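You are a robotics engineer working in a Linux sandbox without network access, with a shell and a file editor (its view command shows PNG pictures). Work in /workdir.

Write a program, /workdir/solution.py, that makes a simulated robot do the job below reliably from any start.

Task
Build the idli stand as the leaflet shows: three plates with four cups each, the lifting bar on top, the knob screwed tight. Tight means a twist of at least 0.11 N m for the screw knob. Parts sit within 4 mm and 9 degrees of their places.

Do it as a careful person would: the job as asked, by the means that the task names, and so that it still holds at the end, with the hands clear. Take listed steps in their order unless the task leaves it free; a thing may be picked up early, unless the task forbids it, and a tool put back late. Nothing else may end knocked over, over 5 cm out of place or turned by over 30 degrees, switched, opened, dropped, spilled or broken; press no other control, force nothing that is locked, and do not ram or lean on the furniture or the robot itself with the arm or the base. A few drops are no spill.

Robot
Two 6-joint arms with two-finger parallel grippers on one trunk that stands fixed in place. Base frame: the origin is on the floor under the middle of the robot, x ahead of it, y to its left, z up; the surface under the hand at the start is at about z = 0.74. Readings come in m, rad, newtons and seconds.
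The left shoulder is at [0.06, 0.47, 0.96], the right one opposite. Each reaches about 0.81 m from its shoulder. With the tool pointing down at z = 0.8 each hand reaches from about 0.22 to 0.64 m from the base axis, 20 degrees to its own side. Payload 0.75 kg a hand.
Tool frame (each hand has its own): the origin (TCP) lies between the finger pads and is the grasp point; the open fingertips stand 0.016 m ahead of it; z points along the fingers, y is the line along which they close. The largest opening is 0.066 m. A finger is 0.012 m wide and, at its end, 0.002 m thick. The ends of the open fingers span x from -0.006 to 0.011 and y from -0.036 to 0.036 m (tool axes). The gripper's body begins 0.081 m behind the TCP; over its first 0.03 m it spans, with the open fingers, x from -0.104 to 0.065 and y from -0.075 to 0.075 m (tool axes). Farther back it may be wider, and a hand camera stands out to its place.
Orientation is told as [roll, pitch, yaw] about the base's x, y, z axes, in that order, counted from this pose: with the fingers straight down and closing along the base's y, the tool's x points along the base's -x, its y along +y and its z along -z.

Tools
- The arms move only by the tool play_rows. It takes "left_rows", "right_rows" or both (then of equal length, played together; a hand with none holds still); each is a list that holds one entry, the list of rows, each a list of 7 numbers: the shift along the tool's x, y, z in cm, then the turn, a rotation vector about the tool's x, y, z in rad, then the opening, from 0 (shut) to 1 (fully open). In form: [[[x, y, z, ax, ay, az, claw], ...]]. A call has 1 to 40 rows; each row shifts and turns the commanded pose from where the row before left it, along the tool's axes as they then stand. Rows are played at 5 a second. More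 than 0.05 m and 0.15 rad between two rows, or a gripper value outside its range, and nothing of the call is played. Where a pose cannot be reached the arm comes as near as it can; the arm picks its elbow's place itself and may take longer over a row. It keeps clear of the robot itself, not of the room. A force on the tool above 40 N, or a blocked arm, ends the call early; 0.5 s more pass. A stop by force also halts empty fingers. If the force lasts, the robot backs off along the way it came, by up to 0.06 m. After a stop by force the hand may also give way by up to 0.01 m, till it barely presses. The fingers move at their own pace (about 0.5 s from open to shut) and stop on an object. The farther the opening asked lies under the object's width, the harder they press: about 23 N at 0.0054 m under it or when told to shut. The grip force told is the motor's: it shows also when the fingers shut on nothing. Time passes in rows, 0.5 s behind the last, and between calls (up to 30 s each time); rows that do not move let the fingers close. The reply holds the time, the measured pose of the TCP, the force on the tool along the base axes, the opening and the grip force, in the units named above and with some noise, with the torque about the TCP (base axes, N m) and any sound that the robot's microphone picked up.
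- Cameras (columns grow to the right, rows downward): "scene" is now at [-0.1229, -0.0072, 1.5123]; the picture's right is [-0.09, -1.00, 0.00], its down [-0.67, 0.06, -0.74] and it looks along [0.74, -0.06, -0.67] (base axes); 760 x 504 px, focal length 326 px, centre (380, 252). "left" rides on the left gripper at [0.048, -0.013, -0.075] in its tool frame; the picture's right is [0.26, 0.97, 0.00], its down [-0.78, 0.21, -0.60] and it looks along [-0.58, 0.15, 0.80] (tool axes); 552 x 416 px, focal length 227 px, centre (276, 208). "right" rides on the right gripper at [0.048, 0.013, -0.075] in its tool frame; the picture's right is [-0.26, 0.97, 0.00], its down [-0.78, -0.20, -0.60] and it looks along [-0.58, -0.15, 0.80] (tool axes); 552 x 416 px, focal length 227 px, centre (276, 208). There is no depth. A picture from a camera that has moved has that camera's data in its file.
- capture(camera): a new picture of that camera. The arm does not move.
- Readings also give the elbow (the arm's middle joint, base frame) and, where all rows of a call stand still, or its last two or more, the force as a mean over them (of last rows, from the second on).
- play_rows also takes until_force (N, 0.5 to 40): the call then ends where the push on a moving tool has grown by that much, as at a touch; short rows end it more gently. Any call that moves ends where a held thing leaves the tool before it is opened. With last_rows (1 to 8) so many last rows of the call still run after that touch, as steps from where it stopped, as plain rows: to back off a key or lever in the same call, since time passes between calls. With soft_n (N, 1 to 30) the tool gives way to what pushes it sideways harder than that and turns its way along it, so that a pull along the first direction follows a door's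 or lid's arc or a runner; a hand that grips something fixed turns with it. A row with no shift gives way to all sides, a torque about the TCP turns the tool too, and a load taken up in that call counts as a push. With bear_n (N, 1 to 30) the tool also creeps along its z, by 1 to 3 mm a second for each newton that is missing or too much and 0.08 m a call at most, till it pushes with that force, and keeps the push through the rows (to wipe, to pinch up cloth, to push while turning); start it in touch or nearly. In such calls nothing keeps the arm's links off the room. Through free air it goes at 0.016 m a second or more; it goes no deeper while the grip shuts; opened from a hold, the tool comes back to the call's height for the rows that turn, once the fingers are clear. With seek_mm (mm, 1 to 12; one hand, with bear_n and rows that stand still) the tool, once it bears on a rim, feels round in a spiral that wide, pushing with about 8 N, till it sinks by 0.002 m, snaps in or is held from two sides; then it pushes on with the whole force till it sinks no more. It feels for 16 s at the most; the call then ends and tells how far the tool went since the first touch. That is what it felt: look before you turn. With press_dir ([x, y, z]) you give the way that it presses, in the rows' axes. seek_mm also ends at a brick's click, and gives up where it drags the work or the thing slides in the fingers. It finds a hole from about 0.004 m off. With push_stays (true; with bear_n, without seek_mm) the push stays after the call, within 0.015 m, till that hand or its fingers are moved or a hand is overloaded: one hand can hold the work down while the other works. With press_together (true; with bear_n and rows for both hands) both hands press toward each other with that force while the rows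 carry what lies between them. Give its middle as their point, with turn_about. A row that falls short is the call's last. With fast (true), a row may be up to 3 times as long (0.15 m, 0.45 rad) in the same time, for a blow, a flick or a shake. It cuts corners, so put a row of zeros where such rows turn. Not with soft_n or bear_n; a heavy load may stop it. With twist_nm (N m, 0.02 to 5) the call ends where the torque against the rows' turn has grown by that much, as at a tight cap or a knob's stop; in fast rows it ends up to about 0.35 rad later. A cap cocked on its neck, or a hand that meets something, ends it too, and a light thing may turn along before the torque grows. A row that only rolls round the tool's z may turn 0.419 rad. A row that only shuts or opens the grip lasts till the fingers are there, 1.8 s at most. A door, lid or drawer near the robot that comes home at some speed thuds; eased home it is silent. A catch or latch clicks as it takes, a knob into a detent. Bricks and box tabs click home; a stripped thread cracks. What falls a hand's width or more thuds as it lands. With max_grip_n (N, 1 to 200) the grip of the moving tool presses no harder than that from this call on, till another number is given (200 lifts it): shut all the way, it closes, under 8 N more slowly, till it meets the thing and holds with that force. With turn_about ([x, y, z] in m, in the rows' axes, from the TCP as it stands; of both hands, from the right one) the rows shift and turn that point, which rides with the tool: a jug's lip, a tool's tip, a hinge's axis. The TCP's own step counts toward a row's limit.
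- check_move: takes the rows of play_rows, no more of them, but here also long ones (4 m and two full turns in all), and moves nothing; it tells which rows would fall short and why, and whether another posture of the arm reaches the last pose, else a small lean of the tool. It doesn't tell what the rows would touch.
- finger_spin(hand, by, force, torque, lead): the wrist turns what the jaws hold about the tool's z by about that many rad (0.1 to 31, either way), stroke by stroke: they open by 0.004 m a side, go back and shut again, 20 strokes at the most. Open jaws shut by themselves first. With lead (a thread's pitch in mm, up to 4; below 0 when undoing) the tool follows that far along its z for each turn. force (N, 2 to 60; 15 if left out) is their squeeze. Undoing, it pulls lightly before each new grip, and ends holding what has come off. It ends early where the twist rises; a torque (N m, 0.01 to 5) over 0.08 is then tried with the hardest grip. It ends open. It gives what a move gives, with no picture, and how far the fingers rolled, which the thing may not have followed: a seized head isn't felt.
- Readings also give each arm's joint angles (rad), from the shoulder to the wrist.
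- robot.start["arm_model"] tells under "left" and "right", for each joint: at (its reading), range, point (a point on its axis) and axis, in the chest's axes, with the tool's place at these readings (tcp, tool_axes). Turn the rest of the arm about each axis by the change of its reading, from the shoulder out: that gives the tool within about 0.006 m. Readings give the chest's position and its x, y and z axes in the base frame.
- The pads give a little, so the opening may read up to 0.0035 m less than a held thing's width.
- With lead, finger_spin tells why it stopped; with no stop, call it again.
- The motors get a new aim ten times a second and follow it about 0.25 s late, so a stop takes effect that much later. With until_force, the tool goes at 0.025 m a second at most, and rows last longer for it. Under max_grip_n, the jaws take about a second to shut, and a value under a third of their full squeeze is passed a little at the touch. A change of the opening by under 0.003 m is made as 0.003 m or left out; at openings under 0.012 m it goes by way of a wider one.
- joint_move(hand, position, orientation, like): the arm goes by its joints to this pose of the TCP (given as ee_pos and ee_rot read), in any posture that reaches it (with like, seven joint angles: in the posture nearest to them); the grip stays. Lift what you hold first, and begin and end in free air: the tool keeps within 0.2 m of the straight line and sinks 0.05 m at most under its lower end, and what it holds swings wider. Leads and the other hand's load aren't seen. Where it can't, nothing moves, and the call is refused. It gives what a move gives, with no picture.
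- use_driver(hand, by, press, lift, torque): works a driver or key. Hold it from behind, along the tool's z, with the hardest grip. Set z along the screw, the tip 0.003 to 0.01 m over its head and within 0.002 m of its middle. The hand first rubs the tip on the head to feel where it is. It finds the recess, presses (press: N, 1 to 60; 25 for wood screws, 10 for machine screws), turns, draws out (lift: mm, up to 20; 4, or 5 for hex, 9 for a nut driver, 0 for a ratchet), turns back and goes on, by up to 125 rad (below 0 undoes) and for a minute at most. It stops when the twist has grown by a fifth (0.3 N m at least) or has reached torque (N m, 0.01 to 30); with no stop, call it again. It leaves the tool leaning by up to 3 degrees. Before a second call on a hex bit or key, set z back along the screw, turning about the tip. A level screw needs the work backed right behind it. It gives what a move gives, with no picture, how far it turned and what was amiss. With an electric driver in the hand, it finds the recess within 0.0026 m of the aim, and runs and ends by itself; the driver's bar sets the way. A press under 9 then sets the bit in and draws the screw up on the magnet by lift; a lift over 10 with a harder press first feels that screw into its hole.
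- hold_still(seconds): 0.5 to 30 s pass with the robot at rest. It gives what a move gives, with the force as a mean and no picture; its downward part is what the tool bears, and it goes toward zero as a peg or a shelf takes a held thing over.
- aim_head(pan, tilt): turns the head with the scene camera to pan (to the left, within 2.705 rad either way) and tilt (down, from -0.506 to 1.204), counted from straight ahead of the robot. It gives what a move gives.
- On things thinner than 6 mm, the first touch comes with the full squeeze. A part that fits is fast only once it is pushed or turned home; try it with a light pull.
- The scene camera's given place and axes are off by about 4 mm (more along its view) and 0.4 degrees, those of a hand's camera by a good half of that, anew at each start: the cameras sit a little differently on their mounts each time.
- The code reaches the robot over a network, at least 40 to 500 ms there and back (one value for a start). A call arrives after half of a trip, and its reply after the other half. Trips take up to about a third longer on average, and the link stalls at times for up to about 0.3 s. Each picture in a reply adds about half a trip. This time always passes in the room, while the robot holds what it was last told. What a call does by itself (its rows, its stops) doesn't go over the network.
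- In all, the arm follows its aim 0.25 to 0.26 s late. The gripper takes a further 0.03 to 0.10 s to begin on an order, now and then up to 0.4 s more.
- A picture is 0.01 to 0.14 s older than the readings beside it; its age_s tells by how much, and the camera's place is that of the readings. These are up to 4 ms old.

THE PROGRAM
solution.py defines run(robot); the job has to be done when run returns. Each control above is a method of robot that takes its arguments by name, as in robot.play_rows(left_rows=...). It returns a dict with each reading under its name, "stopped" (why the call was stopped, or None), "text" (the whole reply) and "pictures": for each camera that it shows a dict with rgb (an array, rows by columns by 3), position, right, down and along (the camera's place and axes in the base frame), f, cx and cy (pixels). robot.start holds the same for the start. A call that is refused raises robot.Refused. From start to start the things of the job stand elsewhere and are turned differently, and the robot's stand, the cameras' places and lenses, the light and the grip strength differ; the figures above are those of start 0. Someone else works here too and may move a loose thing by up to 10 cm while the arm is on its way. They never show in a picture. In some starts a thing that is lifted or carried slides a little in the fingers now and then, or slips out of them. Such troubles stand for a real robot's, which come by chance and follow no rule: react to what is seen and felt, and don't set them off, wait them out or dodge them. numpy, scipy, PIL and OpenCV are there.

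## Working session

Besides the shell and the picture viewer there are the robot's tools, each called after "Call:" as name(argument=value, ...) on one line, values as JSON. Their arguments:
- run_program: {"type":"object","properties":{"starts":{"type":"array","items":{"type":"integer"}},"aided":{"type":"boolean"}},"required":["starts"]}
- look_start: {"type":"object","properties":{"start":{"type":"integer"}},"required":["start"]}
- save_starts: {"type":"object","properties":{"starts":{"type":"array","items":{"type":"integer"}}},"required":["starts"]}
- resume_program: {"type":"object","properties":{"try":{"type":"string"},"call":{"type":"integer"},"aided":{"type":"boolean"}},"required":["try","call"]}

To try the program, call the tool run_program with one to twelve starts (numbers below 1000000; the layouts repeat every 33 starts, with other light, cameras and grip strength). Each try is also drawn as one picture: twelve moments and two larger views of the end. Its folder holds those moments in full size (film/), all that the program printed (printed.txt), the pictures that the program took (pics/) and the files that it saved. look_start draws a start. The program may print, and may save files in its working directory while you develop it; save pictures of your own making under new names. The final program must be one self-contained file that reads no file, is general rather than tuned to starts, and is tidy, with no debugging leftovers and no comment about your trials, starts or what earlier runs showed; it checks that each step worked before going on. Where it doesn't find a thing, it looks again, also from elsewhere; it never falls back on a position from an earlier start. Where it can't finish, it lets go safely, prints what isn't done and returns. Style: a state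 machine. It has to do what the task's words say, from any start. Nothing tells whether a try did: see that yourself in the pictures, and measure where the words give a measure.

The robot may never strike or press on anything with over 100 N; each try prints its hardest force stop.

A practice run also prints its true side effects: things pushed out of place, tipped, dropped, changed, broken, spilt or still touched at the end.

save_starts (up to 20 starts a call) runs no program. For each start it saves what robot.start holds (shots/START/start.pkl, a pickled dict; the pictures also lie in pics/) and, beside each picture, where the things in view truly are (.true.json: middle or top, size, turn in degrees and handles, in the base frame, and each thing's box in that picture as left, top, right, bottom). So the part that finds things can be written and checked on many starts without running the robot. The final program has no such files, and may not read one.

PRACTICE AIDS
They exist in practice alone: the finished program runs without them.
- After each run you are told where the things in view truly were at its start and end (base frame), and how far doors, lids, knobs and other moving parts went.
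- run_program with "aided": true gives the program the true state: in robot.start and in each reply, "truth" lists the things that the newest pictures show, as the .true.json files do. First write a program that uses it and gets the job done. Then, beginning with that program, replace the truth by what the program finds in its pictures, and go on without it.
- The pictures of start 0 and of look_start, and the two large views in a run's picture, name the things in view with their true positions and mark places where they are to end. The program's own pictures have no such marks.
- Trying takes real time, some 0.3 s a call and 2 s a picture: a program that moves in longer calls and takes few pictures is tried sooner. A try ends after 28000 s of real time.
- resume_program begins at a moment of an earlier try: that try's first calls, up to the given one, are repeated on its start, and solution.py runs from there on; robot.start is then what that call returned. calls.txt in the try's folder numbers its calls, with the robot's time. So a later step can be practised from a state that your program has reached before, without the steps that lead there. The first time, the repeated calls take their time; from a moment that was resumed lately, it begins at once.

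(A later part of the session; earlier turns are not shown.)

```bash
cd /workdir && cat src/a_base.py src/b_shapes.py
```

```text
"""Builds the idli stand: three plates with four cups each, the lifting bar and the knob.

The parts are found by fitting their outlines to the pictures.  The same fits calibrate the arms, whose
readings are some degrees off.  A state machine (Job) takes the leaflet's steps in order and looks at the
result of each before it goes on.
"""
from dataclasses import dataclass
from functools import lru_cache
from itertools import product

import cv2
import numpy as np
from scipy.spatial.transform import Rotation

MM = 1e-3
DEG = np.pi / 180
UP = np.array([0., 0., 1.])
TABLE = 0.74
MAT = TABLE + 9 * MM


# ---------------------------------------------------------------- geometry

def unit(v):
    return v / np.maximum(np.linalg.norm(v, axis=-1, keepdims=True), 1e-12)


def wrap(angle, period=2 * np.pi):
    return (angle + period / 2) % period - period / 2


def toward(heading):
    return np.array([np.cos(heading), np.sin(heading), 0.])


def bearing(v):
    return np.arctan2(v[1], v[0])


def skew(v):
    return np.array([[0, -v[2], v[1]], [v[2], 0, -v[0]], [-v[1], v[0], 0]])


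def turn(vector):
    return cv2.Rodrigues(np.array(vector, float))[0]


def turn_vector(R):
    return Rotation.from_matrix(R).as_rotvec()


def ry(angle):
    c, s = np.cos(angle), np.sin(angle)
    return np.array([[c, 0, s], [0, 1, 0], [-s, 0, c]])


def rz(angle):
    c, s = np.cos(angle), np.sin(angle)
    return np.array([[c, -s, 0], [s, c, 0], [0, 0, 1]])


class Pose:
    """A place p with axes R."""

    def __init__(self, p=(0, 0, 0), R=np.eye(3)):
        self.p, self.R = np.array(p, float), R

    def __matmul__(self, other):
        return Pose(self.p + self.R @ other.p, self.R @ other.R)

    def __add__(self, shift):
        return Pose(self.p + shift, self.R)

    def __sub__(self, other):
        """The shift and the turn (six numbers, outer axes) that lead from other to this pose."""
        return np.r_[self.p - other.p, turn_vector(self.R @ other.R.T)]

    def moved(self, twist):
        return Pose(self.p + twist[:3], turn(twist[3:]) @ self.R)

    def inverse(self):
        return Pose(-self.p @ self.R, self.R.T)

    def outer(self, points):
        return self.p + np.asarray(points) @ self.R.T

    def inner(self, points):
        return (points - self.p) @ self.R

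    @property
    def axis(self):
        return self.R[:, 2]

    @property
    def yaw(self):
        return bearing(self.R[:, 0])

    @property
    def tilt(self):
        return np.arccos(np.clip(self.R[2, 2], -1, 1))


def carried(origin, point):
    """Matrix that restates a twist about origin as a twist about point."""
    matrix = np.eye(6)
    matrix[:3, 3:] = -skew(point - origin)
    return matrix


def both(R):
    return np.kron(np.eye(2), R)


# ---------------------------------------------------------------- kinematics

DOWN = np.diag([-1., 1., -1.])
UPPER_ARM, FOREARM, HAND = np.array([0.05955, 0, 0.3]), 0.3, 0.2


def tool_axes(heading, lean):
    """Axes of a tool that closes level and whose fingers lean from straight down toward a heading."""
    return rz(heading) @ ry(-lean) @ DOWN


class Chain:
    """The joints of one arm."""

    def __init__(self, side):
        self.sign = 1 if side == 'right' else -1
        self.shoulder = np.array([0.06, -0.47 * self.sign, 0.96])

    def links(self, q):
        """The tool's pose, a point on each joint's axis, and those axes."""
        s = self.sign
        upper = rz(s * q[0]) @ ry(q[1])
        lower = upper @ ry(q[2])
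        rolled = lower @ rz(s * q[3])
        tool = rolled @ ry(q[4]) @ rz(s * q[5])
        elbow = self.shoulder + upper @ UPPER_ARM
        wrist = elbow + FOREARM * lower[:, 2]
        points = np.array([self.shoulder, self.shoulder, elbow, wrist, wrist, wrist])
        axes = np.array([s * UP, upper[:, 1], upper[:, 1], s * lower[:, 2], rolled[:, 1], s * tool[:, 2]])
        return Pose(wrist + HAND * tool[:, 2], tool), points, axes

    def pose(self, q):
        return self.links(q)[0]

    def jacobian(self, q):
        tool, points, axes = self.links(q)
        return np.r_[np.cross(axes, tool.p - points).T, axes.T]

    def torques(self, q, load):
        """The torques that the links' weight and a load (kg) in the hand put on the joints."""
        tool, points, axes = self.links(q)
        centres = np.array([(points[0] + points[2]) / 2, (points[2] + points[3]) / 2,
                            points[3] + 0.09 * tool.axis, tool.p])
        borne = np.array([1.0, 0.9, 0.9, load]) * (np.array([1, 2, 5, 5]) >= np.arange(6)[:, None])
        moments = borne @ centres - borne.sum(1)[:, None] * points
        return 9.81 * (axes[:, 1] * moments[:, 0] - axes[:, 0] * moments[:, 1])

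    def solve(self, pose):
        """The joint angles that give this pose with the elbow up and the wrist not flipped, or None."""
        s, length = self.sign, np.linalg.norm(UPPER_ARM)
        w = pose.p - HAND * pose.axis - self.shoulder
        cosine = (w @ w - length ** 2 - FOREARM ** 2) / (2 * length * FOREARM)
        if abs(cosine) > 1:
            return None
        bend, crank = np.arccos(cosine), np.arctan2(UPPER_ARM[0], UPPER_ARM[2])
        shoulder = (np.arctan2(np.hypot(w[0], w[1]), w[2]) - crank
                    - np.arctan2(FOREARM * np.sin(bend), length + FOREARM * cosine))
        M = (rz(bearing(w)) @ ry(shoulder + bend + crank)).T @ pose.R
        return np.array([s * bearing(w), shoulder, bend + crank, s * np.arctan2(M[1, 2], M[0, 2]),
                         np.arccos(np.clip(M[2, 2], -1, 1)), s * np.arctan2(M[2, 1], -M[2, 0])])


# A finger as three convex pieces (mm, tool axes, y counted outward from the half opening).
FINGER = [MM * np.array(piece) for piece in (
    [[x, y, 16] for x in (-1.5, 7.5) for y in (0, 2)] + [[19.5, y, -37] for y in (3, 22)]
    + [[x, y, -61] for x in (-27, 19) for y in (7, 26)],
    [[17 + 10 * np.cos(a), y, -50.5 + 10 * np.sin(a)] for a in np.arange(8) * np.pi / 4 for y in (6, 26)],
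    [[x, y, z] for x in (-27, 19) for y in (7, 26) for z in (-61, -81)])]


def fingers(gap):
    return [(piece + [0, gap / 2, 0]) * [1, side, 1] for piece in FINGER for side in (1, -1)]


# ---------------------------------------------------------------- the parts' shapes

def cylinders(pose, solids):
    """Rows of middle, axis, radius and half height for solids given as x, y, radius, bottom, top."""
    middles = pose.outer(np.c_[solids[:, :2], solids[:, 3:].mean(1)])
    return np.c_[middles, np.tile(pose.axis, (len(solids), 1)), solids[:, 2], (solids[:, 4] - solids[:, 3]) / 2]


def split(points, solids):
    """Each point's height along each cylinder and its offset across it."""
    offsets = points[:, None] - solids[:, :3]
    heights = (offsets * solids[:, 3:6]).sum(2)
    return heights, offsets - heights[..., None] * solids[:, 3:6]


def hidden(points, eye, solids, skin):
    """Tells which points are hidden from the eye by cylinders made smaller by skin."""
    (h0, r0), (h1, r1) = split(points, solids), split(eye[None], solids)
    half, rise, run = solids[:, 7] - skin, h1 - h0 + 1e-12, r1 - r0
    a, b = (-half - h0) / rise, (half - h0) / rise
    enter, leave = np.maximum(np.minimum(a, b), 0), np.minimum(np.maximum(a, b), 1)
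    nearest = np.clip(-(r0 * run).sum(2) / ((run * run).sum(2) + 1e-12), enter, leave)
    inside = np.linalg.norm(r0 + nearest[..., None] * run, axis=2) < solids[:, 6] - skin
    return (inside & (enter < leave)).any(1)


def clearance(points, solids):
    """Each point's distance from the nearest cylinder, below zero inside."""
    heights, across = split(points, solids)
    a, b = np.linalg.norm(across, axis=2) - solids[:, 6], np.abs(heights) - solids[:, 7]
    return (np.hypot(np.maximum(a, 0), np.maximum(b, 0)) + np.minimum(np.maximum(a, b), 0)).min(1)


def ring(radius, z, count, weight=1., x=0., y=0.):
    """Rows of point, tangent and weight along a level circle (mm)."""
    a = (np.arange(count) + 0.5) * 2 * np.pi / count
    return np.c_[x + radius * np.cos(a), y + radius * np.sin(a), z + 0 * a, -np.sin(a), np.cos(a), 0 * a, weight + 0 * a]


def line(start, end, count, weight=1.):
    span = np.subtract(end, start)
    points = start + (np.arange(count)[:, None] + 0.5) / count * span
    return np.c_[points, np.tile([*unit(span), weight], (count, 1))]


def square(half, z, count, weight=1.):
    corners = [rz(k * np.pi / 2) @ [half, half, z] for k in range(5)]
    return np.concatenate([line(a, b, count, weight) for a, b in zip(corners, corners[1:])])


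@dataclass(eq=False)
class Shape:
    """A kind of part, in mm, with the origin under its middle."""

    name: str
    period: float       # the turn after which it looks the same, 0 if it is round
    mass: float
    edges: list         # fixed curves
    solids: list        # x, y, radius, bottom, top of cylinders that hide edges and have to be kept clear of
    slop: tuple         # how far a fit may be off for want of a better model: mm, tilt and turn in degrees
    sure: float         # the quality from which on a fit counts
    cones: list = ()    # bottom radius, bottom, top radius, top, points, weight
    boxes: list = ()    # middle, half sizes, spacing of points, weight of inner edges
    tilts: tuple = (0,)
    dark: bool = False

    def __post_init__(self):
        self.edges, self.solids = np.concatenate(self.edges), MM * np.array(self.solids, float)
        self.height = self.solids[:, 4].max()
        self.radius = (np.hypot(*self.solids[:, :2].T) + self.solids[:, 2]).max()

    def lowest(self, pose):
        solids = cylinders(pose, self.solids)
        return (solids[:, 2] - solids[:, 7] * abs(pose.axis[2]) - solids[:, 6] * np.sin(pose.tilt)).min()

    def resting(self, place, R):
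        """The pose with these axes in which the part lies on a surface, its middle over place."""
        pose = Pose(place - self.height / 2 * R[:, 2], R)
        return pose + (place[2] - self.lowest(pose)) * UP

    def attitudes(self, tilt):
        """Axes for all the ways in which the part may be turned at a tilt (degrees)."""
        turns = np.arange(0, self.period or 0.1, 7.5 * DEG) if tilt % 180 == 0 else np.arange(16) * np.pi / 8
        return [rz(angle) @ ry(tilt * DEG) for angle in turns]

    def flanks(self, eye):
        for r0, z0, r1, z1, count, weight in self.cones:
            level = r0 + (r1 - r0) * (eye[2] - z0) / (z1 - z0)
            if abs(level) < np.hypot(eye[0], eye[1]):
                for side in (1, -1):
                    out = toward(bearing(eye) + side * np.arccos(level / np.hypot(eye[0], eye[1])))
                    yield line(r0 * out + z0 * UP, r1 * out + z1 * UP, count, weight)

    def box_edges(self, eye):
        for middle, half, spacing, inner in self.boxes:
            for along in range(3):
                a, b, span = (along + 1) % 3, (along + 2) % 3, np.eye(3)[along] * (half[along] - 1)
                for i, j in ((1, 1), (1, -1), (-1, 1), (-1, -1)):
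                    faces = int(i * (eye[a] - middle[a]) > half[a]) + int(j * (eye[b] - middle[b]) > half[b])
                    count = int(2 * half[along] / spacing)
                    if faces and count:
                        centre = middle + i * half[a] * np.eye(3)[a] + j * half[b] * np.eye(3)[b]
                        yield line(centre - span, centre + span, count, 1. if faces == 1 else inner)

    def outline(self, pose, eye):
        """Points, tangents and weights of the edges that the part at this pose shows to the eye."""
        local, solids = pose.inner(eye), cylinders(Pose(), self.solids)
        rows = np.concatenate([self.edges, *self.flanks(local / MM), *self.box_edges(local / MM)])
        if self.dark:
            rays = unit(MM * rows[:, :3] - local)
            behind, aside = MM * rows[:, :3] + 0.03 * rays, 2.2 * MM * unit(np.cross(rays, rows[:, 3:6]))
            rows[hidden(behind + aside, local, solids, 0) & hidden(behind - aside, local, solids, 0), 6] *= 0.15
        rows = rows[~hidden(MM * rows[:, :3], local, solids, 0.4 * MM)]
        return pose.outer(MM * rows[:, :3]), rows[:, 3:6] @ pose.R.T, rows[:, 6]


HOLES = [48 * toward(np.pi / 4 + k * np.pi / 2) for k in range(4)]

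STAND = Shape('stand', np.pi / 2, 0, slop=(0.25, 0.2, 3), sure=0.45,
              edges=[ring(69.7, 4.6, 72), ring(11.7, 25, 16, 0.6), ring(14, 6.6, 16, 0.6), square(4.9, 183, 2, 0.7)],
              solids=[(0, 0, 69.7, 0, 4.6), (0, 0, 12, 4, 25), (0, 0, 5.2, 24, 183), (0, 0, 3, 182, 202)],
              cones=[(14, 7, 11.7, 25, 4, 0.7), (2.9, 188, 2.9, 201, 4, 1), (4.9, 183, 2.9, 188, 2, 0.7)],
              boxes=[((0, 0, 104), (4.9, 4.9, 79), 6, 0.6)])
PLATE = Shape('plate', np.pi / 2, 0.05, slop=(0.25, 0.3, 0.2), sure=0.5,
              edges=[ring(76, 3, 72), square(5.3, 50, 2), ring(11, 50, 14, 0.5)] + [ring(20.5, 3, 24, 1, x, y) for x, y, _ in HOLES],
              solids=[(0, 0, 76, 0, 3), (0, 0, 11, 2, 50)],
              cones=[(11, 5, 11, 48, 8, 1)])
CUP = Shape('cup', 0, 0.02, slop=(0.3, 1, 1), sure=0.56, tilts=(0, 64, 180),
            edges=[ring(24.45, 32, 48), ring(24.5, 18, 36, 0.7), ring(16.8, 1.6, 24, 0.6)],
            solids=[(0, 0, 24.5, 18, 32), (0, 0, 18.3, 8, 19), (0, 0, 16.7, 0, 9)],
            cones=[(24.5, 18, 24.5, 32, 5, 1), (16.8, 1.6, 20.1, 18, 5, 0.8)])
BAR = Shape('bar', np.pi, 0.02, slop=(0.4, 2, 0.5), sure=0.42, dark=True,
            edges=[ring(11.7, 13, 20), ring(11.7, 0, 20), square(5.3, 13, 3, 1.5)],
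            solids=[(0, 0, 11.7, 0, 13)] + [(x, 0, 7.5, 2, 11.5) for x in (-41, -32, -23, -14, 14, 23, 32, 41)],
            boxes=[((x, 0, 6.8), (18, 8.1, 5), 3, 0.3) for x in (-29.4, 29.4)])
KNOB = Shape('knob', 0, 0.01, slop=(0.4, 2, 1), sure=0.45, tilts=(0, 70, 180), dark=True,
             edges=[ring(14, 26, 32), ring(16, 22, 32), ring(16, 11, 32), ring(8.3, 0, 16, 0.7)],
             solids=[(0, 0, 16, 11, 22), (0, 0, 14, 21, 26), (0, 0, 8.3, 0, 12)],
             cones=[(16, 11, 16, 22, 4, 1), (16, 22, 14, 26, 2, 1), (8.3, 0, 8.3, 11, 3, 1)])
```

```bash
cd /workdir && cat src/c_vision.py src/d_estimate.py
```

```text
# ---------------------------------------------------------------- pictures

def sample(image, pixels):
    """Interpolated values of an image at an array (rows, columns, 2) of places, zero outside."""
    pixels = np.clip(pixels, -9, 9999).astype(np.float32)
    return np.concatenate([cv2.remap(image, pixels[k:k + 30000], None, cv2.INTER_LINEAR)
                           for k in range(0, len(pixels), 30000)])


def picture_pose(picture):
    u, _, v = np.linalg.svd(np.array([picture['right'], picture['down'], picture['along']]).T)
    return Pose(picture['position'], u @ v)


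class Fit:
    """A part's pose in one picture: how well it fits, and the equations rows @ twist = values that it gives."""

    def __init__(self, pose, quality=0., share=0., weight=0., rows=None, values=None):
        self.pose, self.quality, self.share, self.rows, self.values = pose, quality, share, rows, values
        self.evidence = quality * np.sqrt(weight)


class View:
    """A picture, with the best known pose of its camera."""

    def __init__(self, picture, camera):
        self.camera, self.pose = camera, camera.pose()
        self.focal, self.centre = picture['f'], np.array([picture['cx'], picture['cy']]) - 0.5
        image = np.asarray(picture['rgb'], np.float32)
        self.image = cv2.GaussianBlur(image * (180 / np.percentile(image, 80)), (0, 0), 0.7)
        self.free = np.ones(image.shape[:2], np.float32)
        for piece in camera.blinds():
            pixels = cv2.convexHull(self.project(piece).astype(np.int32))
            cv2.fillConvexPoly(self.free, pixels, 0)
            cv2.polylines(self.free, [pixels], True, 0, 13)
        self.blacks = cv2.dilate(self.free * (self.image.max(2) < 85), np.ones((7, 7)))
        gx, gy = cv2.Sobel(self.image, -1, 1, 0) / 8, cv2.Sobel(self.image, -1, 0, 1) / 8
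        tensor = cv2.GaussianBlur(np.dstack([(gx * gx).sum(2), (gy * gy).sum(2), (gx * gy).sum(2)]), (0, 0), 0.6)
        energy = tensor[..., 0] + tensor[..., 1]
        self.noise = np.sqrt(np.percentile(energy, 35))
        broad = sum((cv2.GaussianBlur(g, (0, 0), 2.5) ** 2).sum(2) for g in (gx, gy))
        sharp = np.maximum(np.sqrt(energy) - 0.85 * np.sqrt(broad), 0) ** 2
        strength = self.free * sharp / (sharp + (0.6 + 1.3 * self.noise) ** 2) / (energy + 1e-6)
        directions = np.dstack([tensor[..., 0] - tensor[..., 1], 2 * tensor[..., 2]]) * strength[..., None]
        self.directions = {0: directions.astype(np.float32)}

    def project(self, points):
        local = self.pose.inner(points)
        return local[..., :2] / np.maximum(local[..., 2:], 0.004) * self.focal + self.centre

    def slopes(self, points, origin):
        """How the points' pixels move with a twist about origin: an array (point, 2, 6)."""
        local = self.pose.inner(points)
        depth = np.maximum(local[:, 2], 0.004)[:, None, None]
        shift = (self.pose.R.T[:2] - local[:, :2, None] / depth * self.pose.axis) * self.focal / depth
        return np.concatenate([shift, np.cross((points - origin)[:, None], shift)], axis=2)

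    def visible(self, shape, pose, solids):
        """Points, pixels, normals and weights of the part's edges in sight, and their share of all its edges."""
        points, tangents, weights = shape.outline(pose, self.pose.p)
        pixels = self.project(points)
        keep = (sample(self.free, pixels[None])[0] > 0.99) & (self.pose.inner(points)[:, 2] > 0.02)
        if keep.any() and len(solids):
            keep[keep] = ~hidden(points[keep], self.pose.p, solids, -0.5 * MM)
        along = unit(self.project(points + 1e-4 * tangents) - pixels)
        return points[keep], pixels[keep], along[keep, ::-1] * [1, -1], weights[keep], weights @ keep / weights.sum()

    def agreement(self, pixels, normals, blur=0):
        """For each pixel of each set: 1 where it lies on an edge across its normal, 0 where on none."""
        if blur not in self.directions:
            self.directions[blur] = cv2.GaussianBlur(self.directions[0], (0, 0), blur)
        doubled = np.c_[normals[:, 0] ** 2 - normals[:, 1] ** 2, 2 * normals[:, 0] * normals[:, 1]]
        return np.einsum('spk,pk->sp', sample(self.directions[blur], pixels), doubled)

    def quality(self, pixels, normals, weights):
        """The mean agreement of an outline, counting most the direction in which it agrees least."""
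        agreement, ways = self.agreement(pixels[None], normals)[0], np.arange(8) * np.pi / 8
        shares = ((normals @ [np.cos(ways), np.sin(ways)]) ** 2 + 0.03) * weights[:, None]
        return (agreement @ shares / shares.sum(0)).min()

    def edges(self, pixels, normals, reach):
        """The offset of the likeliest edge along each normal, and how far to trust it."""
        steps = np.arange(-reach - 1, reach + 1.01, 0.5)
        path = pixels[:, None] + steps[:, None] * normals[:, None]
        profile = sample(self.image, path)
        slope = np.linalg.norm(profile[:, 2:] - profile[:, :-2], axis=2)
        peaks = (slope[:, 1:-1] > slope[:, :-2]) & (slope[:, 1:-1] >= slope[:, 2:])
        merit = peaks * np.minimum(slope[:, 1:-1], 25) * np.exp(-(steps[2:-2] / reach) ** 2)
        best, every = merit.argmax(1), np.arange(len(pixels))
        a, b, c = (slope[every, best + k] for k in range(3))
        offsets = steps[best + 2] + 0.25 * (a - c) / np.minimum(a - 2 * b + c, -1e-6)
        trust = np.clip((b - 1.5 * self.noise) / (2 + 3 * self.noise), 0, 1) * (merit.max(1) > 0)
        return np.clip(offsets, -reach, reach), trust * (sample(self.free, path).min(1) > 0.99)

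    def refine(self, shape, pose, doubt, solids, reaches=(3, 2, 2, 1.5, 1.5)):
        """Draws the outline onto the picture's edges; doubt is the covariance of the pose that it starts from."""
        start, firmness = pose, np.linalg.inv(doubt)
        for reach in reaches:
            points, pixels, normals, weights, share = self.visible(shape, pose, solids)
            if len(points) < 10:
                return Fit(pose)
            offsets, trust = self.edges(pixels, normals, reach)
            rows = np.einsum('pk,pkj->pj', normals, self.slopes(points, pose.p))
            span = np.linalg.norm(np.ptp(pixels, axis=0))
            trust *= weights * min(1, span / len(points), 60 / len(points)) / 0.45 ** 2
            pull, step = firmness @ (start - pose), np.zeros(6)
            for softness in (reach, 0.5 * reach, 0.35 * reach):
                w = trust / (1 + ((offsets - rows @ step) / softness) ** 2) ** 2
                information, drive = rows.T @ (w[:, None] * rows), rows.T @ (w * offsets)
                step = np.linalg.solve(information + firmness, drive + pull)
            pose = pose.moved(step)
        quality = self.quality(pixels + self.slopes(points, pose.p) @ step, normals, weights)
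        return Fit(pose, quality, share, weights.sum(), np.sqrt(w)[:, None] * rows, np.sqrt(w) * (offsets - rows @ step))

    def best_shifts(self, pixels, normals, weights, slopes, doubt, count):
        """Some unlike changes of unknowns, drawn from doubt, that lay the pixels onto edges; the best first."""
        def ranked(mean, spread, draws):
            tried = random.multivariate_normal(mean, spread, draws, check_valid='ignore')
            moves = np.tensordot(tried, slopes, (1, 2))
            scores = self.agreement(pixels + moves, normals, 3 if moves.std(0).mean() > 4 else 1.5) @ weights
            return tried[np.argsort(-scores)], scores.max()

        def apart(changes, other):
            return np.abs(np.einsum('sj,pj->sp', changes - other, across)).mean(1)

        random, across, found = np.random.default_rng(0), np.einsum('pk,pkj->pj', normals, slopes), []
        drawn = ranked(np.zeros(len(doubt)), doubt, 2000)[0][:120]
        seeds = drawn
        while len(seeds) and len(found) < count:
            best, seeds = drawn[np.argsort(apart(drawn, seeds[0]))[:8]], seeds[apart(seeds, seeds[0]) > 2.5]
            mean = best[0]
            for draws in (300, 200, 200):
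                tried, score = ranked(mean, 1.2 * np.cov(best.T) + 0.005 * doubt, draws)
                best, mean = tried[:10], tried[:4].mean(0)
            found.append((score, mean))
        return [mean for _, mean in sorted(found, key=lambda item: -item[0])]

    def locate(self, shape, pose, doubt, solids):
        """The best fit of a part that is expected at pose."""
        def worth(fit):
            return fit.evidence - 0.04 * (fit.pose - pose) @ np.linalg.solve(doubt, fit.pose - pose)

        fits = [self.refine(shape, pose, doubt, solids)]
        points, pixels, normals, weights, _ = self.visible(shape, pose, solids)
        if len(points) >= 10:
            slopes = self.slopes(points, pose.p)
            scatter = np.sqrt(np.einsum('pki,ij,pkj->p', slopes, doubt, slopes).mean())
            if fits[0].quality < 0.6 or scatter > 4:
                shifts = self.best_shifts(pixels, normals, weights, slopes, doubt, 4 if scatter > 4 else 1)
                fits += [self.refine(shape, pose.moved(shift), doubt, solids) for shift in shifts]
            if scatter > 4:
                for start in (pose, max(fits, key=worth).pose):
                    fits.append(self.refine(shape, start, doubt, solids, (12, 8, 5, 3, 2, 2, 1.5)))
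        return max(fits, key=worth)

    def colour(self, points):
        return sample(self.image, self.project(points)[None])[0]

    def has_tone(self, shape, pose):
        """Tells whether the picture is as black, or as pale, as the part is where it would cover it."""
        around = [0.4 * shape.radius * toward(k * np.pi / 2) + 0.7 * shape.height * UP for k in range(4) if shape is not BAR]
        points = np.r_[cylinders(pose, shape.solids)[:, :3], pose.outer(np.reshape(around, (-1, 3)))]
        colours = self.colour(points)
        if shape.dark:
            return np.mean(colours.max(1) < 95) > 0.75
        return np.mean((colours.min(1) > 45) & (np.ptp(colours, axis=1) < 0.45 * colours.max(1))) > 0.4

    def scan(self, shape, poses, half, count):
        """The likeliest places of a part within half (m) to each side of any of the poses, best first."""
        found = []
        for pose in poses:
            step = max(2 * MM, 1.2 * np.linalg.norm(pose.p - self.pose.p) / self.focal)
            ticks = np.arange(-half, half + step, step)
            shifts = np.stack(np.meshgrid(ticks, ticks, [0]), -1).reshape(-1, 3)
            middles = self.project(pose.outer(shape.height / 2 * UP) + shifts)[None]
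            worth_it = (sample(self.blacks if shape.dark else self.free, middles)[0] > 0.5)
            if not worth_it.any():
                continue
            points, _, normals, weights, share = self.visible(shape, pose + shifts[worth_it].mean(0), [])
            if share < 0.2:
                continue
            some, scores = slice(None, None, 1 + len(points) // 56), np.zeros(len(shifts), np.float32)
            offsets = shifts[worth_it] - shifts[worth_it].mean(0)
            local = np.float32(self.pose.inner(points[some])) + np.float32(offsets @ self.pose.R)[:, None]
            pixels = local[..., :2] * (self.focal / np.maximum(local[..., 2:], 0.004)) + np.float32(self.centre)
            scores[worth_it] = self.agreement(pixels, normals[some], 0.8) @ weights[some] / weights[some].sum()
            grid = scores.reshape(len(ticks), -1)
            peaks = np.flatnonzero((grid == cv2.dilate(grid, np.ones((7, 7)))) & (grid > 0.12))
            found += [(scores[k], pose + shifts[k]) for k in peaks[np.argsort(-scores[peaks])[:3]]]
        return [pose for _, pose in sorted(found, key=lambda item: -item[0])[:count]]

# ---------------------------------------------------------------- what is known about the room and the arms

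def spread(*sigmas):
    """Covariance of a pose from the standard deviations of x, y, z (mm) and of the turns about them (degrees)."""
    return np.diag((np.array(sigmas) * np.repeat([MM, DEG], 3)) ** 2)


class Estimate:
    """One Kalman filter over the arms' errors, the cameras' mounts and the parts' poses."""

    def __init__(self):
        self.covariance, self.members = np.zeros((0, 0)), []

    def enrol(self, member, doubt):
        member.span = slice(len(self.covariance), len(self.covariance) + len(doubt))
        self.covariance = np.pad(self.covariance, (0, len(doubt)))
        self.members.append(member)
        self.fade(member.span, 0, doubt)

    def fade(self, span, keep, added):
        self.covariance[span] *= keep
        self.covariance[:, span] *= keep
        self.covariance[span, span] += added

    def blank(self):
        return np.zeros((6, len(self.covariance)))

    def correct(self, rows, values, limit):
        """Takes in rows @ change = values (unit noise), unless that is more surprising than limit."""
        cross = self.covariance @ rows.T
        inverse = np.linalg.inv(rows @ cross + np.eye(len(values)))
        if values @ inverse @ values > limit:
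            return False
        change = cross @ inverse @ values
        self.covariance -= cross @ inverse @ cross.T
        self.covariance = (self.covariance + self.covariance.T) / 2
        for member in self.members:
            member.adjust(change[member.span])
        return True


class Wrist:
    """Where an arm's tool truly is, given its joint readings.

    The unknowns are the joints' zero errors, their bending under load, a shift of the whole arm, and a small
    rest that changes with the posture.
    """

    REST = spread(0.45, 0.45, 0.45, 0.15, 0.15, 0.15)

    def __init__(self, estimate, chain, q):
        self.estimate, self.chain, self.q, self.seen_at, self.load = estimate, chain, q, q, 0.
        self.errors = np.zeros(19)
        sigmas = np.r_[DEG * np.array([0.6, 0.5, 0.5, 2, 2, 4]), 0.001, 0.0015, 0.004, 0.004, [2.5 * MM] * 3]
        estimate.enrol(self, np.diag(np.r_[sigmas ** 2, np.diag(self.REST)]))

    def adjust(self, change):
        self.errors += change

    def slack(self, q):
        return self.errors[:6] + np.r_[0, self.errors[6:10], 0] * self.chain.torques(q, self.load)

    def pose(self, q=None):
        q = self.q if q is None else q
        return (self.chain.pose(q + self.slack(q)) + self.errors[10:13]).moved(self.errors[13:])

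    def reading(self, pose):
        """The joint readings at which the tool truly has this pose, or None."""
        q = self.chain.solve(pose.moved(-self.errors[13:]) + -self.errors[10:13])
        return None if q is None else q - self.slack(q - self.errors[:6])

    def slopes(self, point):
        jacobian, matrix = self.chain.jacobian(self.q + self.slack(self.q)), self.estimate.blank()
        bending = (jacobian * self.chain.torques(self.q, self.load))[:, 1:5]
        matrix[:, self.span] = carried(self.pose().p, point) @ np.c_[jacobian, bending, np.eye(6, 3), np.eye(6)]
        return matrix

    def age(self):
        """Lets the posture's own error fade by how far the arm has moved since its last picture."""
        keep = np.exp(-0.05 - np.linalg.norm(self.q - self.seen_at) / 0.6)
        self.errors[13:] *= keep
        self.estimate.fade(slice(self.span.stop - 6, self.span.stop), keep, (1 - keep ** 2) * self.REST)
        self.seen_at = self.q


class Body:
    """Something with an estimated pose, at rest in the room or riding on a carrier (a wrist or another body)."""

    def __init__(self, estimate, local, doubt, carrier=None):
        self.estimate, self.local, self.carrier = estimate, local, carrier
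        estimate.enrol(self, doubt)

    def adjust(self, change):
        self.local = self.local.moved(change)

    def frame(self):
        return self.carrier.pose() if self.carrier else Pose()

    def pose(self):
        return self.frame() @ self.local

    def slopes(self, point):
        matrix = self.carrier.slopes(point) if self.carrier else self.estimate.blank()
        matrix[:, self.span] = carried(self.pose().p, point) @ both(self.frame().R)
        return matrix

    def reset(self, pose, doubt, carrier=None):
        """Forgets all about the body but that it is near this pose."""
        self.carrier = carrier
        self.local = self.frame().inverse() @ pose
        self.estimate.fade(self.span, 0, both(self.frame().R.T) @ doubt @ both(self.frame().R))

    def loosen(self, doubt):
        self.estimate.fade(self.span, 1, both(self.frame().R.T) @ doubt @ both(self.frame().R))


class Camera(Body):
    gap = None

    def blinds(self):
        """Convex pieces that stand in the camera's way."""
        return [self.frame().outer(piece) for piece in fingers(self.gap)] if self.carrier else []


class Part(Body):
    def __init__(self, estimate, shape):
        super().__init__(estimate, Pose(), np.eye(6))
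        self.shape, self.known, self.proven = shape, False, False

    def middle(self):
        return self.pose().outer(self.shape.height / 2 * UP)

    def solids(self):
        return cylinders(self.pose(), self.shape.solids)

    def relative_slopes(self, camera):
        point = self.pose().p
        return self.slopes(point) - camera.slopes(point)

    def doubt(self, camera):
        """Covariance of the pose as this camera would see it."""
        slopes = self.relative_slopes(camera)
        return slopes @ self.estimate.covariance @ slopes.T

    def take_in(self, fit, view, limit):
        """Uses a fit to improve all estimates; refuses one that contradicts them."""
        pose = self.pose()
        found = self.nearest_twin(view.camera.pose() @ view.pose.inverse() @ fit.pose)
        u, strengths, v = np.linalg.svd(fit.rows, full_matrices=False)
        rows = strengths[:, None] * v
        (shift, tilt, spin), ray = self.shape.slop, self.middle() - view.pose.p
        depth = np.r_[ray * np.linalg.norm(ray) * 0.25 / (view.focal * self.shape.radius), 0, 0, 0]
        slop = spread(shift, shift, shift, tilt, tilt, spin) + np.outer(depth, depth)
        soften = np.linalg.inv(np.linalg.cholesky(np.eye(6) + rows @ slop @ rows.T))
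        values = u.T @ fit.values + rows @ (found - pose)
        return self.estimate.correct(soften @ rows @ self.relative_slopes(view.camera), soften @ values, limit)

    def nearest_twin(self, pose):
        """Of the poses in which the part looks the same as in this one, the nearest to its own."""
        M = pose.R.T @ self.pose().R
        angle, period = np.arctan2(M[1, 0] - M[0, 1], M[0, 0] + M[1, 1]), self.shape.period
        return Pose(pose.p, pose.R @ rz(np.round(angle / period) * period if period else angle))
```

```bash
cd /workdir && cat src/e_room.py src/f_arm.py
```

```text
FLAT = spread(10, 10, 0.1, 0.03, 0.03, 25)
LOOSE = spread(8, 8, 4, 10, 10, 12)
PROOF = 0.13


class Room:
    """The mats and the parts, as far as they have been seen."""

    def __init__(self):
        self.estimate, self.mats, self.front, self.back = Estimate(), [], 0.2, 0.9
        shapes = [STAND] + [PLATE] * 3 + [BAR, KNOB] + [CUP] * 12
        self.parts = [Part(self.estimate, shape) for shape in shapes]
        self.stand, self.bar, self.knob = self.parts[0], self.parts[4], self.parts[5]

    def loose(self, shape):
        return [part for part in self.parts if part.shape is shape and part.known and not part.carrier]

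    def solids(self, *without):
        kept = [part.solids() for part in self.parts if part.known and part not in without]
        return np.concatenate([np.zeros((0, 8)), *kept])

    def find_mats(self, view):
        """Finds the green and the blue mat; each is kept as its least and greatest x and y."""
        xs, ys = np.arange(0.15, 0.9, 0.002), np.arange(-0.65, 0.65, 0.002)
        grid = np.stack(np.meshgrid(xs, ys, [MAT], indexing='ij'), -1)[:, :, 0]
        plan = sample(view.image, view.project(grid))
        red, green, blue = np.moveaxis(plan / np.median(plan[plan.min(2) > 130], axis=0), 2, 0)
        self.mats = []
        for mask in ((green > 1.2 * red) & (green > 1.12 * blue), (blue > 1.5 * red) & (blue > 1.15 * green)):
            mask = cv2.morphologyEx(np.uint8(mask & (green > 0.15)), cv2.MORPH_OPEN, np.ones((2, 2)))
            count, labels = cv2.connectedComponents(cv2.dilate(mask, np.ones((15, 15))))
            sizes = np.bincount(labels[mask > 0], minlength=count)
            if sizes.max() > 2000:
                i, j = np.nonzero((labels == sizes.argmax()) & (mask > 0))
                self.mats.append(np.percentile(np.c_[xs[i], ys[j]], [0.1, 99.9], axis=0))
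        if len(self.mats) == 2:
            self.front, self.back = min(low[0] for low, _ in self.mats), max(high[0] for _, high in self.mats)
        return len(self.mats) == 2

    def inside_mat(self, point):
        """How far a point lies inside a mat's edge, below zero outside."""
        return max(min(*(point[:2] - low), *(high - point[:2])) for low, high in self.mats)

    def gap_middle(self):
        return (self.mats[0][0, 1] + self.mats[1][1, 1]) / 2

    def surface(self, point):
        return np.r_[point[:2], MAT if self.inside_mat(point) > 0 else TABLE]

    def rests(self, shape, pose):
        """Tells whether a part at this pose would lie on the table or a mat."""
        inside = self.inside_mat(pose.p)
        low, high = MAT if inside > shape.radius else TABLE, MAT if inside > -shape.radius else TABLE
        return low - 0.006 < shape.lowest(pose) < high + 0.006

    def is_vacant(self, shape, pose, solids):
        """Tells whether a part could be at this pose without being in the leaflet or in another part."""
        points = pose.outer([0.15 * shape.height * UP, 0.5 * shape.height * UP])
        in_leaflet = pose.p[0] > self.back + 0.04 and abs(pose.p[1] - self.gap_middle()) < 0.16
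        return not in_leaflet and (not len(solids) or clearance(points, solids).min() > 0.007)

    def accept(self, part, fit, view):
        """Takes in a good fit.  A part that isn't where it was thought to be starts anew where it is seen."""
        if not (part.known and part.take_in(fit, view, 35)):
            seen = view.camera.pose() @ view.pose.inverse() @ fit.pose
            if part is self.stand:
                seen = Pose([*seen.p[:2], TABLE], rz(seen.yaw))
            elif part.known and not part.carrier and self.rests(part.shape, part.pose()) and not self.rests(part.shape, seen):
                return False
            part.reset(part.nearest_twin(seen) if part.known else seen, FLAT if part is self.stand else LOOSE, part.carrier)
            part.known = True
            part.take_in(fit, view, 35)
        view.pose = view.camera.pose()
        if not part.proven and view.camera.carrier and fit.quality > part.shape.sure + PROOF and fit.share > 0.5:
            part.proven = np.linalg.norm(part.pose().p - view.pose.p) < 0.3
            if part.proven and not part.carrier:
                self.ground(part)
        return True

    def ground(self, part):
        """Uses that a part which is seen to stand flat on a mat or the table does so exactly."""
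        pose = part.pose()
        miss = Pose(self.surface(pose.p), rz(pose.yaw)) - pose
        if abs(self.inside_mat(pose.p)) > 0.025 and abs(miss[2]) < 0.004 and pose.tilt < 4 * DEG:
            sigmas = np.array([0.3 * MM, 0.3 * DEG, 0.3 * DEG])
            self.estimate.correct(part.slopes(pose.p)[2:5] / sigmas[:, None], miss[2:5] / sigmas, 16)

    def check(self, view, part, slack=spread(1, 1, 1, 1, 1, 1)):
        """Looks for a known part where it should be.  Tells True, False, or None where it is out of sight."""
        solids = self.solids(part)
        if view.visible(part.shape, part.pose(), solids)[4] < 0.25:
            return None
        fit = view.locate(part.shape, part.pose(), 2 * part.doubt(view.camera) + slack, solids)
        return fit.quality > part.shape.sure and fit.share > 0.2 and self.accept(part, fit, view)

    def in_full_view(self, view, part):
        return view.visible(part.shape, part.pose(), self.solids(part))[4] > 0.7

    def discover(self, view, shape, low, high, tilts):
        """Looks for the parts of a shape whose places are not known, between two corners of the table."""
        missing = [part for part in self.parts if part.shape is shape and not part.known]
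        if not missing:
            return
        centres = [np.array([x, y, TABLE]) for x in np.arange(max(low[0], self.front - 0.06) + 0.04, high[0] + 0.04, 0.08)
                   for y in np.arange(low[1] + 0.04, high[1] + 0.04, 0.08)]
        places = [centre if shape is STAND else self.surface(centre) for centre in centres
                  if not view.camera.carrier or np.linalg.norm(centre - view.pose.p) < 0.31 + shape.radius]
        fits = [fit for tilt in tilts for fit in self.candidates(view, shape, places, tilt, 2 * len(missing) + 4)]
        for fit in sorted(fits, key=lambda fit: 0.25 * (fit.pose.tilt > 0.6) - fit.evidence):
            good = fit.quality > shape.sure + 0.04 and fit.share > 0.45 and self.rests(shape, fit.pose)
            if missing and good and view.has_tone(shape, fit.pose) and self.is_vacant(shape, fit.pose, self.solids()):
                missing[0].carrier, missing[0].proven = None, False
                self.accept(missing.pop(0), fit, view)

    def candidates(self, view, shape, places, tilt, count):
        """Fits of a shape that lies at a tilt (degrees) near one of the places."""
        solids, middles = self.solids(), np.zeros((0, 3))
        for pose in view.scan(shape, [shape.resting(place, R) for place in places for R in shape.attitudes(tilt)], 0.04, 30 * count):
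            pose = pose if shape is STAND else self.settled(shape, pose, view)
            middle = pose.outer(shape.height / 2 * UP)
            twins = np.sum(np.linalg.norm(middles - middle, axis=1) < 0.02)
            if len(middles) < count and twins < 3 and view.has_tone(shape, pose) and self.is_vacant(shape, pose, solids):
                middles = np.r_[middles, [middle]]
                if shape is STAND:
                    yield view.refine(shape, pose, FLAT, solids)
                elif view.camera.carrier and abs(self.inside_mat(pose.p)) < shape.radius and not twins:
                    yield view.locate(shape, pose, spread(4, 4, 3, 12, 12, 6), solids)
                else:
                    yield view.refine(shape, pose, LOOSE / 4, solids)

    def settled(self, shape, pose, view):
        """The pose moved along the line of sight till the part lies on the surface that is under it."""
        ray = pose.p - view.pose.p
        return pose + ray / ray[2] * (self.surface(pose.p)[2] - shape.lowest(pose))

# ---------------------------------------------------------------- moving an arm

class Trouble(Exception):
    """A step has not worked out."""


@lru_cache(maxsize=64)
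def hand_balls(sign, gap):
    """Balls (x, y, z, radius in tool axes) that stand for the fingers and, after them, the gripper's body."""
    cuts = [(16, -1.5, 7.5, 0, 2), (8, -4, 9, 0.7, 4.5), (-2, -7.5, 11.5, 1.6, 8), (-14, -11.5, 14.5, 2.7, 13),
            (-27, -16, 17.5, 4, 18), (-40, -20, 21, 5, 23), (-52, -25, 27, 6, 26), (-68, -27, 19, 7, 26)]
    tips = [[x, side * (y + gap / 2 / MM), z, 0] for z, *ends in cuts
            for x in np.linspace(*ends[:2], 2 + int(ends[1] - ends[0]) // 12) for y in ends[2:] for side in (1, -1)]
    body = ([[x, y, -95, 15] for x in (-9, 9) for y in np.linspace(-63, 63, 8)]
            + [[x, y, z, 18] for x in (-89, -70) for y in (-10, 10) for z in (-114, -124)]
            + [[-42, 0, -126, 16], [55, 13 * sign, -85, 14], [35, 10 * sign, -92, 9],
               [0, 0, -125, 30], [0, 0, -160, 32], [0, 0, -200, 38]])
    return MM * np.array(tips + body)


def eased(count):
    """Shares of a way for count rows: it starts gently and ends more gently still."""
    t = np.arange(1, count + 1) / count
    speeds = np.minimum(np.minimum(t * count / 2, 1), ((1 - t) * count / 3.5 + 0.25) ** 2)
    return np.cumsum(speeds) / speeds.sum()


class Arm:
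    """Brings a tool to true poses, making up for the joints' errors, sag and friction."""

    STIFFNESS = np.array([43, 265, 227, 10.4, 37, 10.4])
    SIGHT = unit(np.array([-0.24, 0, 0.97]))

    def __init__(self, robot, side, room):
        self.robot, self.side, self.room = robot, side, room
        self.chain = Chain(side)
        self.wrist = Wrist(room.estimate, self.chain, np.delete(robot.start[side + '_joint angles'], 2))
        self.mount = self.told_pose(robot.start).inverse() @ picture_pose(robot.start['pictures'][side])
        self.camera = Camera(room.estimate, self.mount, spread(1.6, 1.6, 1.6, 0.22, 0.22, 0.22), self.wrist)
        self.command, self.way, self.learnt = self.wrist.q, np.zeros(6), np.zeros((2, 6))
        self.held, self.width, self.opening = None, 0., 0.066
        self.aligned, self.in_step, self.aim = False, False, self.command
        self.home = Pose([0.27, -0.45 * self.chain.sign, 1.08], tool_axes(0, 0))
        self.sense(robot.start)

    # ------------------------------------------------------------ readings

    def told_pose(self, reply):
        return Pose(reply[self.side + '_ee_pos'], Rotation.from_euler('xyz', reply[self.side + '_ee_rot']).as_matrix() @ DOWN)

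    def follow(self, q, told):
        """Sets the joint readings to those near q that agree best with the told pose of the tool."""
        weighted = self.chain.jacobian(q).T * np.repeat([1e2, 10], 3)
        self.wrist.q = q + np.linalg.solve(weighted @ self.chain.jacobian(q) + 0.3 * np.eye(6),
                                           weighted @ (told - self.chain.pose(q)))

    def sense(self, reply):
        self.follow(np.delete(reply[self.side + '_joint angles'], 2), self.told_pose(reply))
        self.gap = self.camera.gap = reply[self.side + '_finger_gap']
        self.force = np.array(reply[self.side + '_ft_force'])
        return reply

    def pose(self):
        return self.wrist.pose()

    def picture(self):
        picture = self.robot.capture(camera=self.side)['pictures'][self.side]
        self.follow(self.wrist.q, picture_pose(picture) @ self.mount.inverse())
        self.wrist.age()
        view = View(picture, self.camera)
        if not self.aligned:
            self.align(view)
        return view

    def align(self, view):
        """Gets a first idea of the joints' zero errors by laying all known parts onto a picture."""
        seen = [view.visible(part.shape, part.pose(), self.room.solids(part)) for part in self.room.parts if part.known]
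        points, pixels, normals, weights = (np.concatenate([edges[k] for edges in seen]) for k in range(4))
        if len(points) > 60:
            some, span = slice(None, None, 1 + len(points) // 400), self.wrist.span
            slopes = -view.slopes(points[some], view.pose.p) @ self.wrist.slopes(view.pose.p)[:, span]
            doubt = self.room.estimate.covariance[span, span] + np.diag(np.r_[[0] * 10, 6e-3, 6e-3, 0, [0] * 6] ** 2)
            self.wrist.adjust(view.best_shifts(pixels[some], normals[some], weights[some], slopes, doubt, 4)[0])
            view.pose, self.aligned = self.camera.pose(), True

    # ------------------------------------------------------------ planning

    def posture(self, pose, spare=0.):
        """Joint readings for a true pose, well within the joints' ranges and off the straight arm, or None."""
        q = self.wrist.reading(pose)
        low, high = np.array([-2.2, -1.6, 0.42, -2.7, 0.25, -2.9]), np.array([2.2, 1.18, 2.95, 2.7, 2.1, 2.9])
        return q if q is not None and (q > low + spare).all() and (q < high - spare).all() else None

    def viewpoint(self, point, R, distance):
        """The tool's pose with these axes from which the camera sees a point clear of the fingers."""
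        return Pose(point - R @ (distance * self.SIGHT + self.mount.p), R)

    def trace(self, poses, start=None, straight=True):
        """Legs (arrays of joint readings) through the poses, or None where one is out of reach."""
        q, legs = self.wrist.q if start is None else start, []
        for pose in poses:
            here, end = self.wrist.pose(q), self.posture(pose)
            if end is None:
                return None
            twist = pose - here
            shares = np.linspace(0, 1, 3 + int(np.linalg.norm(twist[:3]) / 0.012 + np.abs(end - q).max() / 0.1))
            between = [self.wrist.reading(here.moved(s * twist)) if straight else q + s * (end - q) for s in shares[1:-1]]
            if any(step is None for step in between):
                return None
            leg = np.array([q, *between, end])
            if np.abs(np.diff(leg, axis=0)).max() > 0.35 or leg[:, 4].min() < min(0.2, q[4]) or leg[:, 2].min() < min(0.36, q[2]):
                return None
            legs.append(leg)
            q = end
        return legs

    def room_at(self, q, solids, gap, load=()):
        """The least distance of arm, fingers and the load's balls from the solids, the room and the robot."""
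        tool, joints, _ = self.chain.links(q + self.wrist.slack(q))
        balls = np.concatenate([hand_balls(self.chain.sign, round(gap, 3)), np.reshape(load, (-1, 4))])
        points = np.r_[(tool + self.wrist.errors[10:13]).outer(balls[:, :3]), np.linspace(joints[2], joints[3], 8)]
        radii = np.r_[balls[:, 3], [0.036] * 8]
        x, y, z = points.T
        ground = np.full(len(points), TABLE)
        for low, high in self.room.mats:
            ground[((points[:, :2] > low - 0.006) & (points[:, :2] < high + 0.006)).all(1)] = MAT
        platform = np.hypot(np.maximum(x - 0.195, 0), np.maximum(z - 0.848, 0))
        turret = np.maximum(np.hypot(x - 0.06, np.abs(y) - 0.47) - 0.08, z - 1.02)
        leaflet = np.maximum(self.room.back + 0.055 + 0.2 * (z - TABLE) - x, np.abs(y - self.room.gap_middle()) - 0.22)
        distances = np.minimum.reduce([z - ground, y + 0.6, platform, turret, leaflet]) - radii
        reach = np.linalg.norm(solids[:, None, :3] - points[::6], axis=2).min(1) - np.hypot(solids[:, 6], solids[:, 7])
        near = solids[reach < 0.1]
        return min(distances.min(), (clearance(points, near) - radii).min()) if len(near) else distances.min()

    def load_balls(self, shape, local):
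        """Balls in tool axes along the rims of a part that is held at the local pose."""
        rims = [ring(r, z, 6 + int(r / 0.004), 0, x, y)[:, :3] for x, y, r, *ends in shape.solids for z in ends]
        points = local.outer(np.concatenate(rims))
        return np.c_[points, np.zeros(len(points))]

    def is_clear(self, legs, margin):
        """Tells whether a way keeps the margin, or near its ends at least the room that there is."""
        path, solids = np.concatenate(legs), self.room.solids(self.held)
        load = self.load_balls(self.held.shape, self.held.local) if self.held else ()
        places = np.array([self.chain.pose(q).p for q in path])
        needed = np.full(len(path), margin)
        for end in (0, -1):
            there = self.room_at(path[end], solids, self.gap, load) - 1.5 * MM
            needed = np.minimum(needed, there + 0.12 * np.linalg.norm(places - places[end], axis=1))
        order = np.argsort(np.arange(len(path)) % 4, kind='stable')
        return all(self.room_at(path[k], solids, self.gap, load) > needed[k] for k in order)

    def detours(self, goal):
        """Lists of poses by way of which the goal may be reached, the likeliest first."""
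        here, random = self.pose(), np.random.default_rng(0)
        yield []
        for height in (0, 0.83, 0.87, 0.92, 0.98, 1.03):
            level = max(height, here.p[2], goal.p[2])
            yield [pose + (level - pose.p[2]) * UP for pose in (here, goal) if level > pose.p[2] + 0.01]
        for attempt in range(400):
            vias = []
            for pose, share in ((here, 0.3), (goal, 0.7)):
                place = pose.p + random.choice([0, share]) * (goal.p + here.p - 2 * pose.p) / 2
                place = place + random.normal(0, 0.015 + attempt / 5000, 3)
                place[2] = max(here.p[2], goal.p[2]) + random.uniform(-0.02, 0.04 + attempt / 2000)
                vias.append(Pose(place, rz(random.normal(0, 0.1 + attempt / 300)) @ pose.R))
            middle = vias[0].moved((vias[1] - vias[0]) / 2)
            middle = Pose(middle.p + random.normal(0, 0.05, 3) * [1, 1, 0], rz(random.uniform(-np.pi, np.pi)) @ goal.R)
            yield vias if attempt % 2 else [vias[0], middle, vias[1]]

    def route(self, goal):
        for vias in self.detours(goal):
            legs = self.trace([*vias, goal], straight=self.held is not None)
            if legs and self.is_clear(legs, 0.018):
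                return legs
        return None

    # ------------------------------------------------------------ moving

    def lag(self, q):
        """Command minus reading for each joint: while it turns backward, and while it turns forward."""
        own = self.chain.torques(q, 0)
        shoulder, roll = own[1] - 6, -20 * own[3]
        table = [[-4, -36 - 3.8 * shoulder, -17, roll - 3, -4, -4], [3, -2 - 1.3 * shoulder, 1, roll + 3, 5, 4]]
        return 1e-3 * np.array(table) - (self.chain.torques(q, self.wrist.load) - own) / self.STIFFNESS + self.learnt

    def timed(self, leg, step):
        """The readings to aim at, row by row, for a leg that is to be run at step (m) a row."""
        places = np.array([self.chain.pose(q).p for q in leg])
        rows = np.maximum(np.linalg.norm(np.diff(places, axis=0), axis=1) / step,
                          np.abs(np.diff(leg, axis=0)).max(1) / min(0.1, 6 * step))
        marks = np.r_[0, np.cumsum(rows + 1e-9)]
        return np.array([np.interp(eased(3 + int(marks[-1] + 0.5)) * marks[-1], marks, joint) for joint in leg.T]).T

    def rows(self, aims):
        """Rows for play_rows that bring the joints to these readings, and the command and way after each."""
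        way, last, pose, rows, states = self.way, self.wrist.q, self.chain.pose(self.command), [], []
        for q in aims:
            way, last = np.clip(way + (q - last) / 0.0008, -1, 1), q
            backward, forward = self.lag(q)
            command = q + backward + (forward - backward) * (way + 1) / 2
            goal = self.chain.pose(command)
            twist = goal - pose
            count = 1 + int(max(np.linalg.norm(twist[:3]) / 0.048, np.linalg.norm(twist[3:]) / 0.145))
            for _ in range(count):
                step = both(pose.R.T) @ twist / count
                rows.append([*(100 * step[:3]).tolist(), *step[3:].tolist(), self.opening / 0.066])
                states.append((command, way))
                pose = pose.moved(twist / count)
        return rows, states

    def play(self, legs, step, free):
        """Runs the legs.  In free air the arm's lag is learnt on the way."""
        rows, states = self.rows(np.concatenate([self.timed(leg, step) for leg in legs]))
        for first in range(0, len(rows), 40):
            reply = self.sense(self.robot.play_rows(**{self.side + '_rows': [rows[first:first + 40]]}))
            self.command, self.way = states[min(first + 40, len(rows)) - 1]
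            if reply['stopped'] or any('out of reach' in key for key in reply):
                self.lose_step()
                raise Trouble(f"the {self.side} arm was stopped: {reply['stopped'] or 'out of reach'}")
        backward, forward = self.lag(self.wrist.q)
        self.aim, lag = legs[-1][-1], self.command - self.wrist.q
        if free:
            miss = np.clip(lag - np.where(self.way > 0, forward, backward), -0.01, 0.01) * (np.abs(self.way) > 0.99)
            self.learnt += (0.3 if step > 0.012 else 0.7) * miss * [self.way < 0, self.way > 0]
            backward, forward = self.lag(self.wrist.q)
        self.way = np.clip(2 * (lag - backward) / np.maximum(forward - backward, 0.002) - 1, -1, 1)

    def move(self, poses, step=0.012, free=True, pressing=False):
        """Goes straight through the poses; when pressing, from where it last aimed and not from where it is."""
        legs = self.trace(poses, self.aim if pressing else None)
        if legs is None:
            raise Trouble(f'the {self.side} arm cannot reach')
        self.play(legs, step, free and not pressing)

    def travel(self, *goals):
        """Goes through free air to the first of the poses to which there is a way, and tells its number."""
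        if not self.in_step:
            self.jump(self.wrist.q + self.lag(self.wrist.q).mean(0))
        for number, goal in enumerate(goals):
            legs = self.route(goal)
            if legs:
                self.play(legs, 0.022 if self.held else 0.035, True)
                return number
        raise Trouble(f'the {self.side} arm finds no free way')

    def settle(self, goal, within=1.2 * MM):
        """Corrects the tool's pose in free air till it is within a distance of the goal."""
        for _ in range(4):
            miss = goal - self.pose()
            if np.linalg.norm(miss[:3]) < within and np.linalg.norm(miss[3:]) < within / 0.1:
                return
            self.move([goal], 0.004)

    def park(self):
        if np.linalg.norm(self.pose().p - self.home.p) > 0.05:
            self.travel(self.home)

    def roll(self, angle, step, **options):
        """Turns the tool about its own axis; tells whether the turn was stopped."""
        count = 1 + int(abs(angle) / step)
        rows = [[0.] * 5 + [angle / count, self.opening / 0.066]] * count
        reply = self.sense(self.robot.play_rows(**{self.side + '_rows': [rows]}, **options))
        self.command = self.command + self.chain.sign * angle * np.eye(6)[5]
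        self.way[5] = self.chain.sign * np.sign(angle)
        if reply['stopped']:
            self.lose_step()
        return reply['stopped']

    def lose_step(self):
        """Notes that the robot has set the command by itself, to about where the tool is."""
        self.command, self.way, self.in_step = self.wrist.q, np.zeros(6), False

    def jump(self, q):
        """Goes by the joints, in free air, to a known command."""
        pose = self.chain.pose(q)
        self.sense(self.robot.joint_move(hand=self.side, position=pose.p.tolist(), like=np.insert(q, 2, 0).tolist(),
                                         orientation=Rotation.from_matrix(pose.R @ DOWN).as_euler('xyz').tolist()))
        self.command, self.way, self.in_step = q, np.zeros(6), True

    # ------------------------------------------------------------ the fingers

    def grip(self, opening, **options):
        self.opening = opening
        self.sense(self.robot.play_rows(**{self.side + '_rows': [[[0.] * 6 + [opening / 0.066]] * 2]}, **options))

    def play_in_fingers(self, amount):
        """Covariance of a held part's pose; the pads leave it free to slide along them and to swing."""
        axes = both(self.pose().R)
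        return amount ** 2 * axes @ spread(1.5, 0.4, 1.5, 1, 3, 1) @ axes.T

    def take(self, part, pose):
        """Notes that the fingers have closed on a part, which is now near this pose."""
        self.held, self.wrist.load, self.width = part, part.shape.mass, self.gap
        part.reset(pose, self.play_in_fingers(1.2), self.wrist)

    def holds(self):
        return self.held is not None and self.gap > 0.6 * self.width

    def drop(self, carrier=None):
        """Notes that the held part is no longer held, and is now on a carrier or loose."""
        part, pose = self.held, self.held.pose()
        self.held, self.wrist.load = None, 0.
        part.reset(pose, spread(2, 2, 2, 4, 4, 4), carrier)

    def tool_for(self, pose):
        """The tool's pose that brings the held part to this pose."""
        return pose @ self.held.local.inverse()
```

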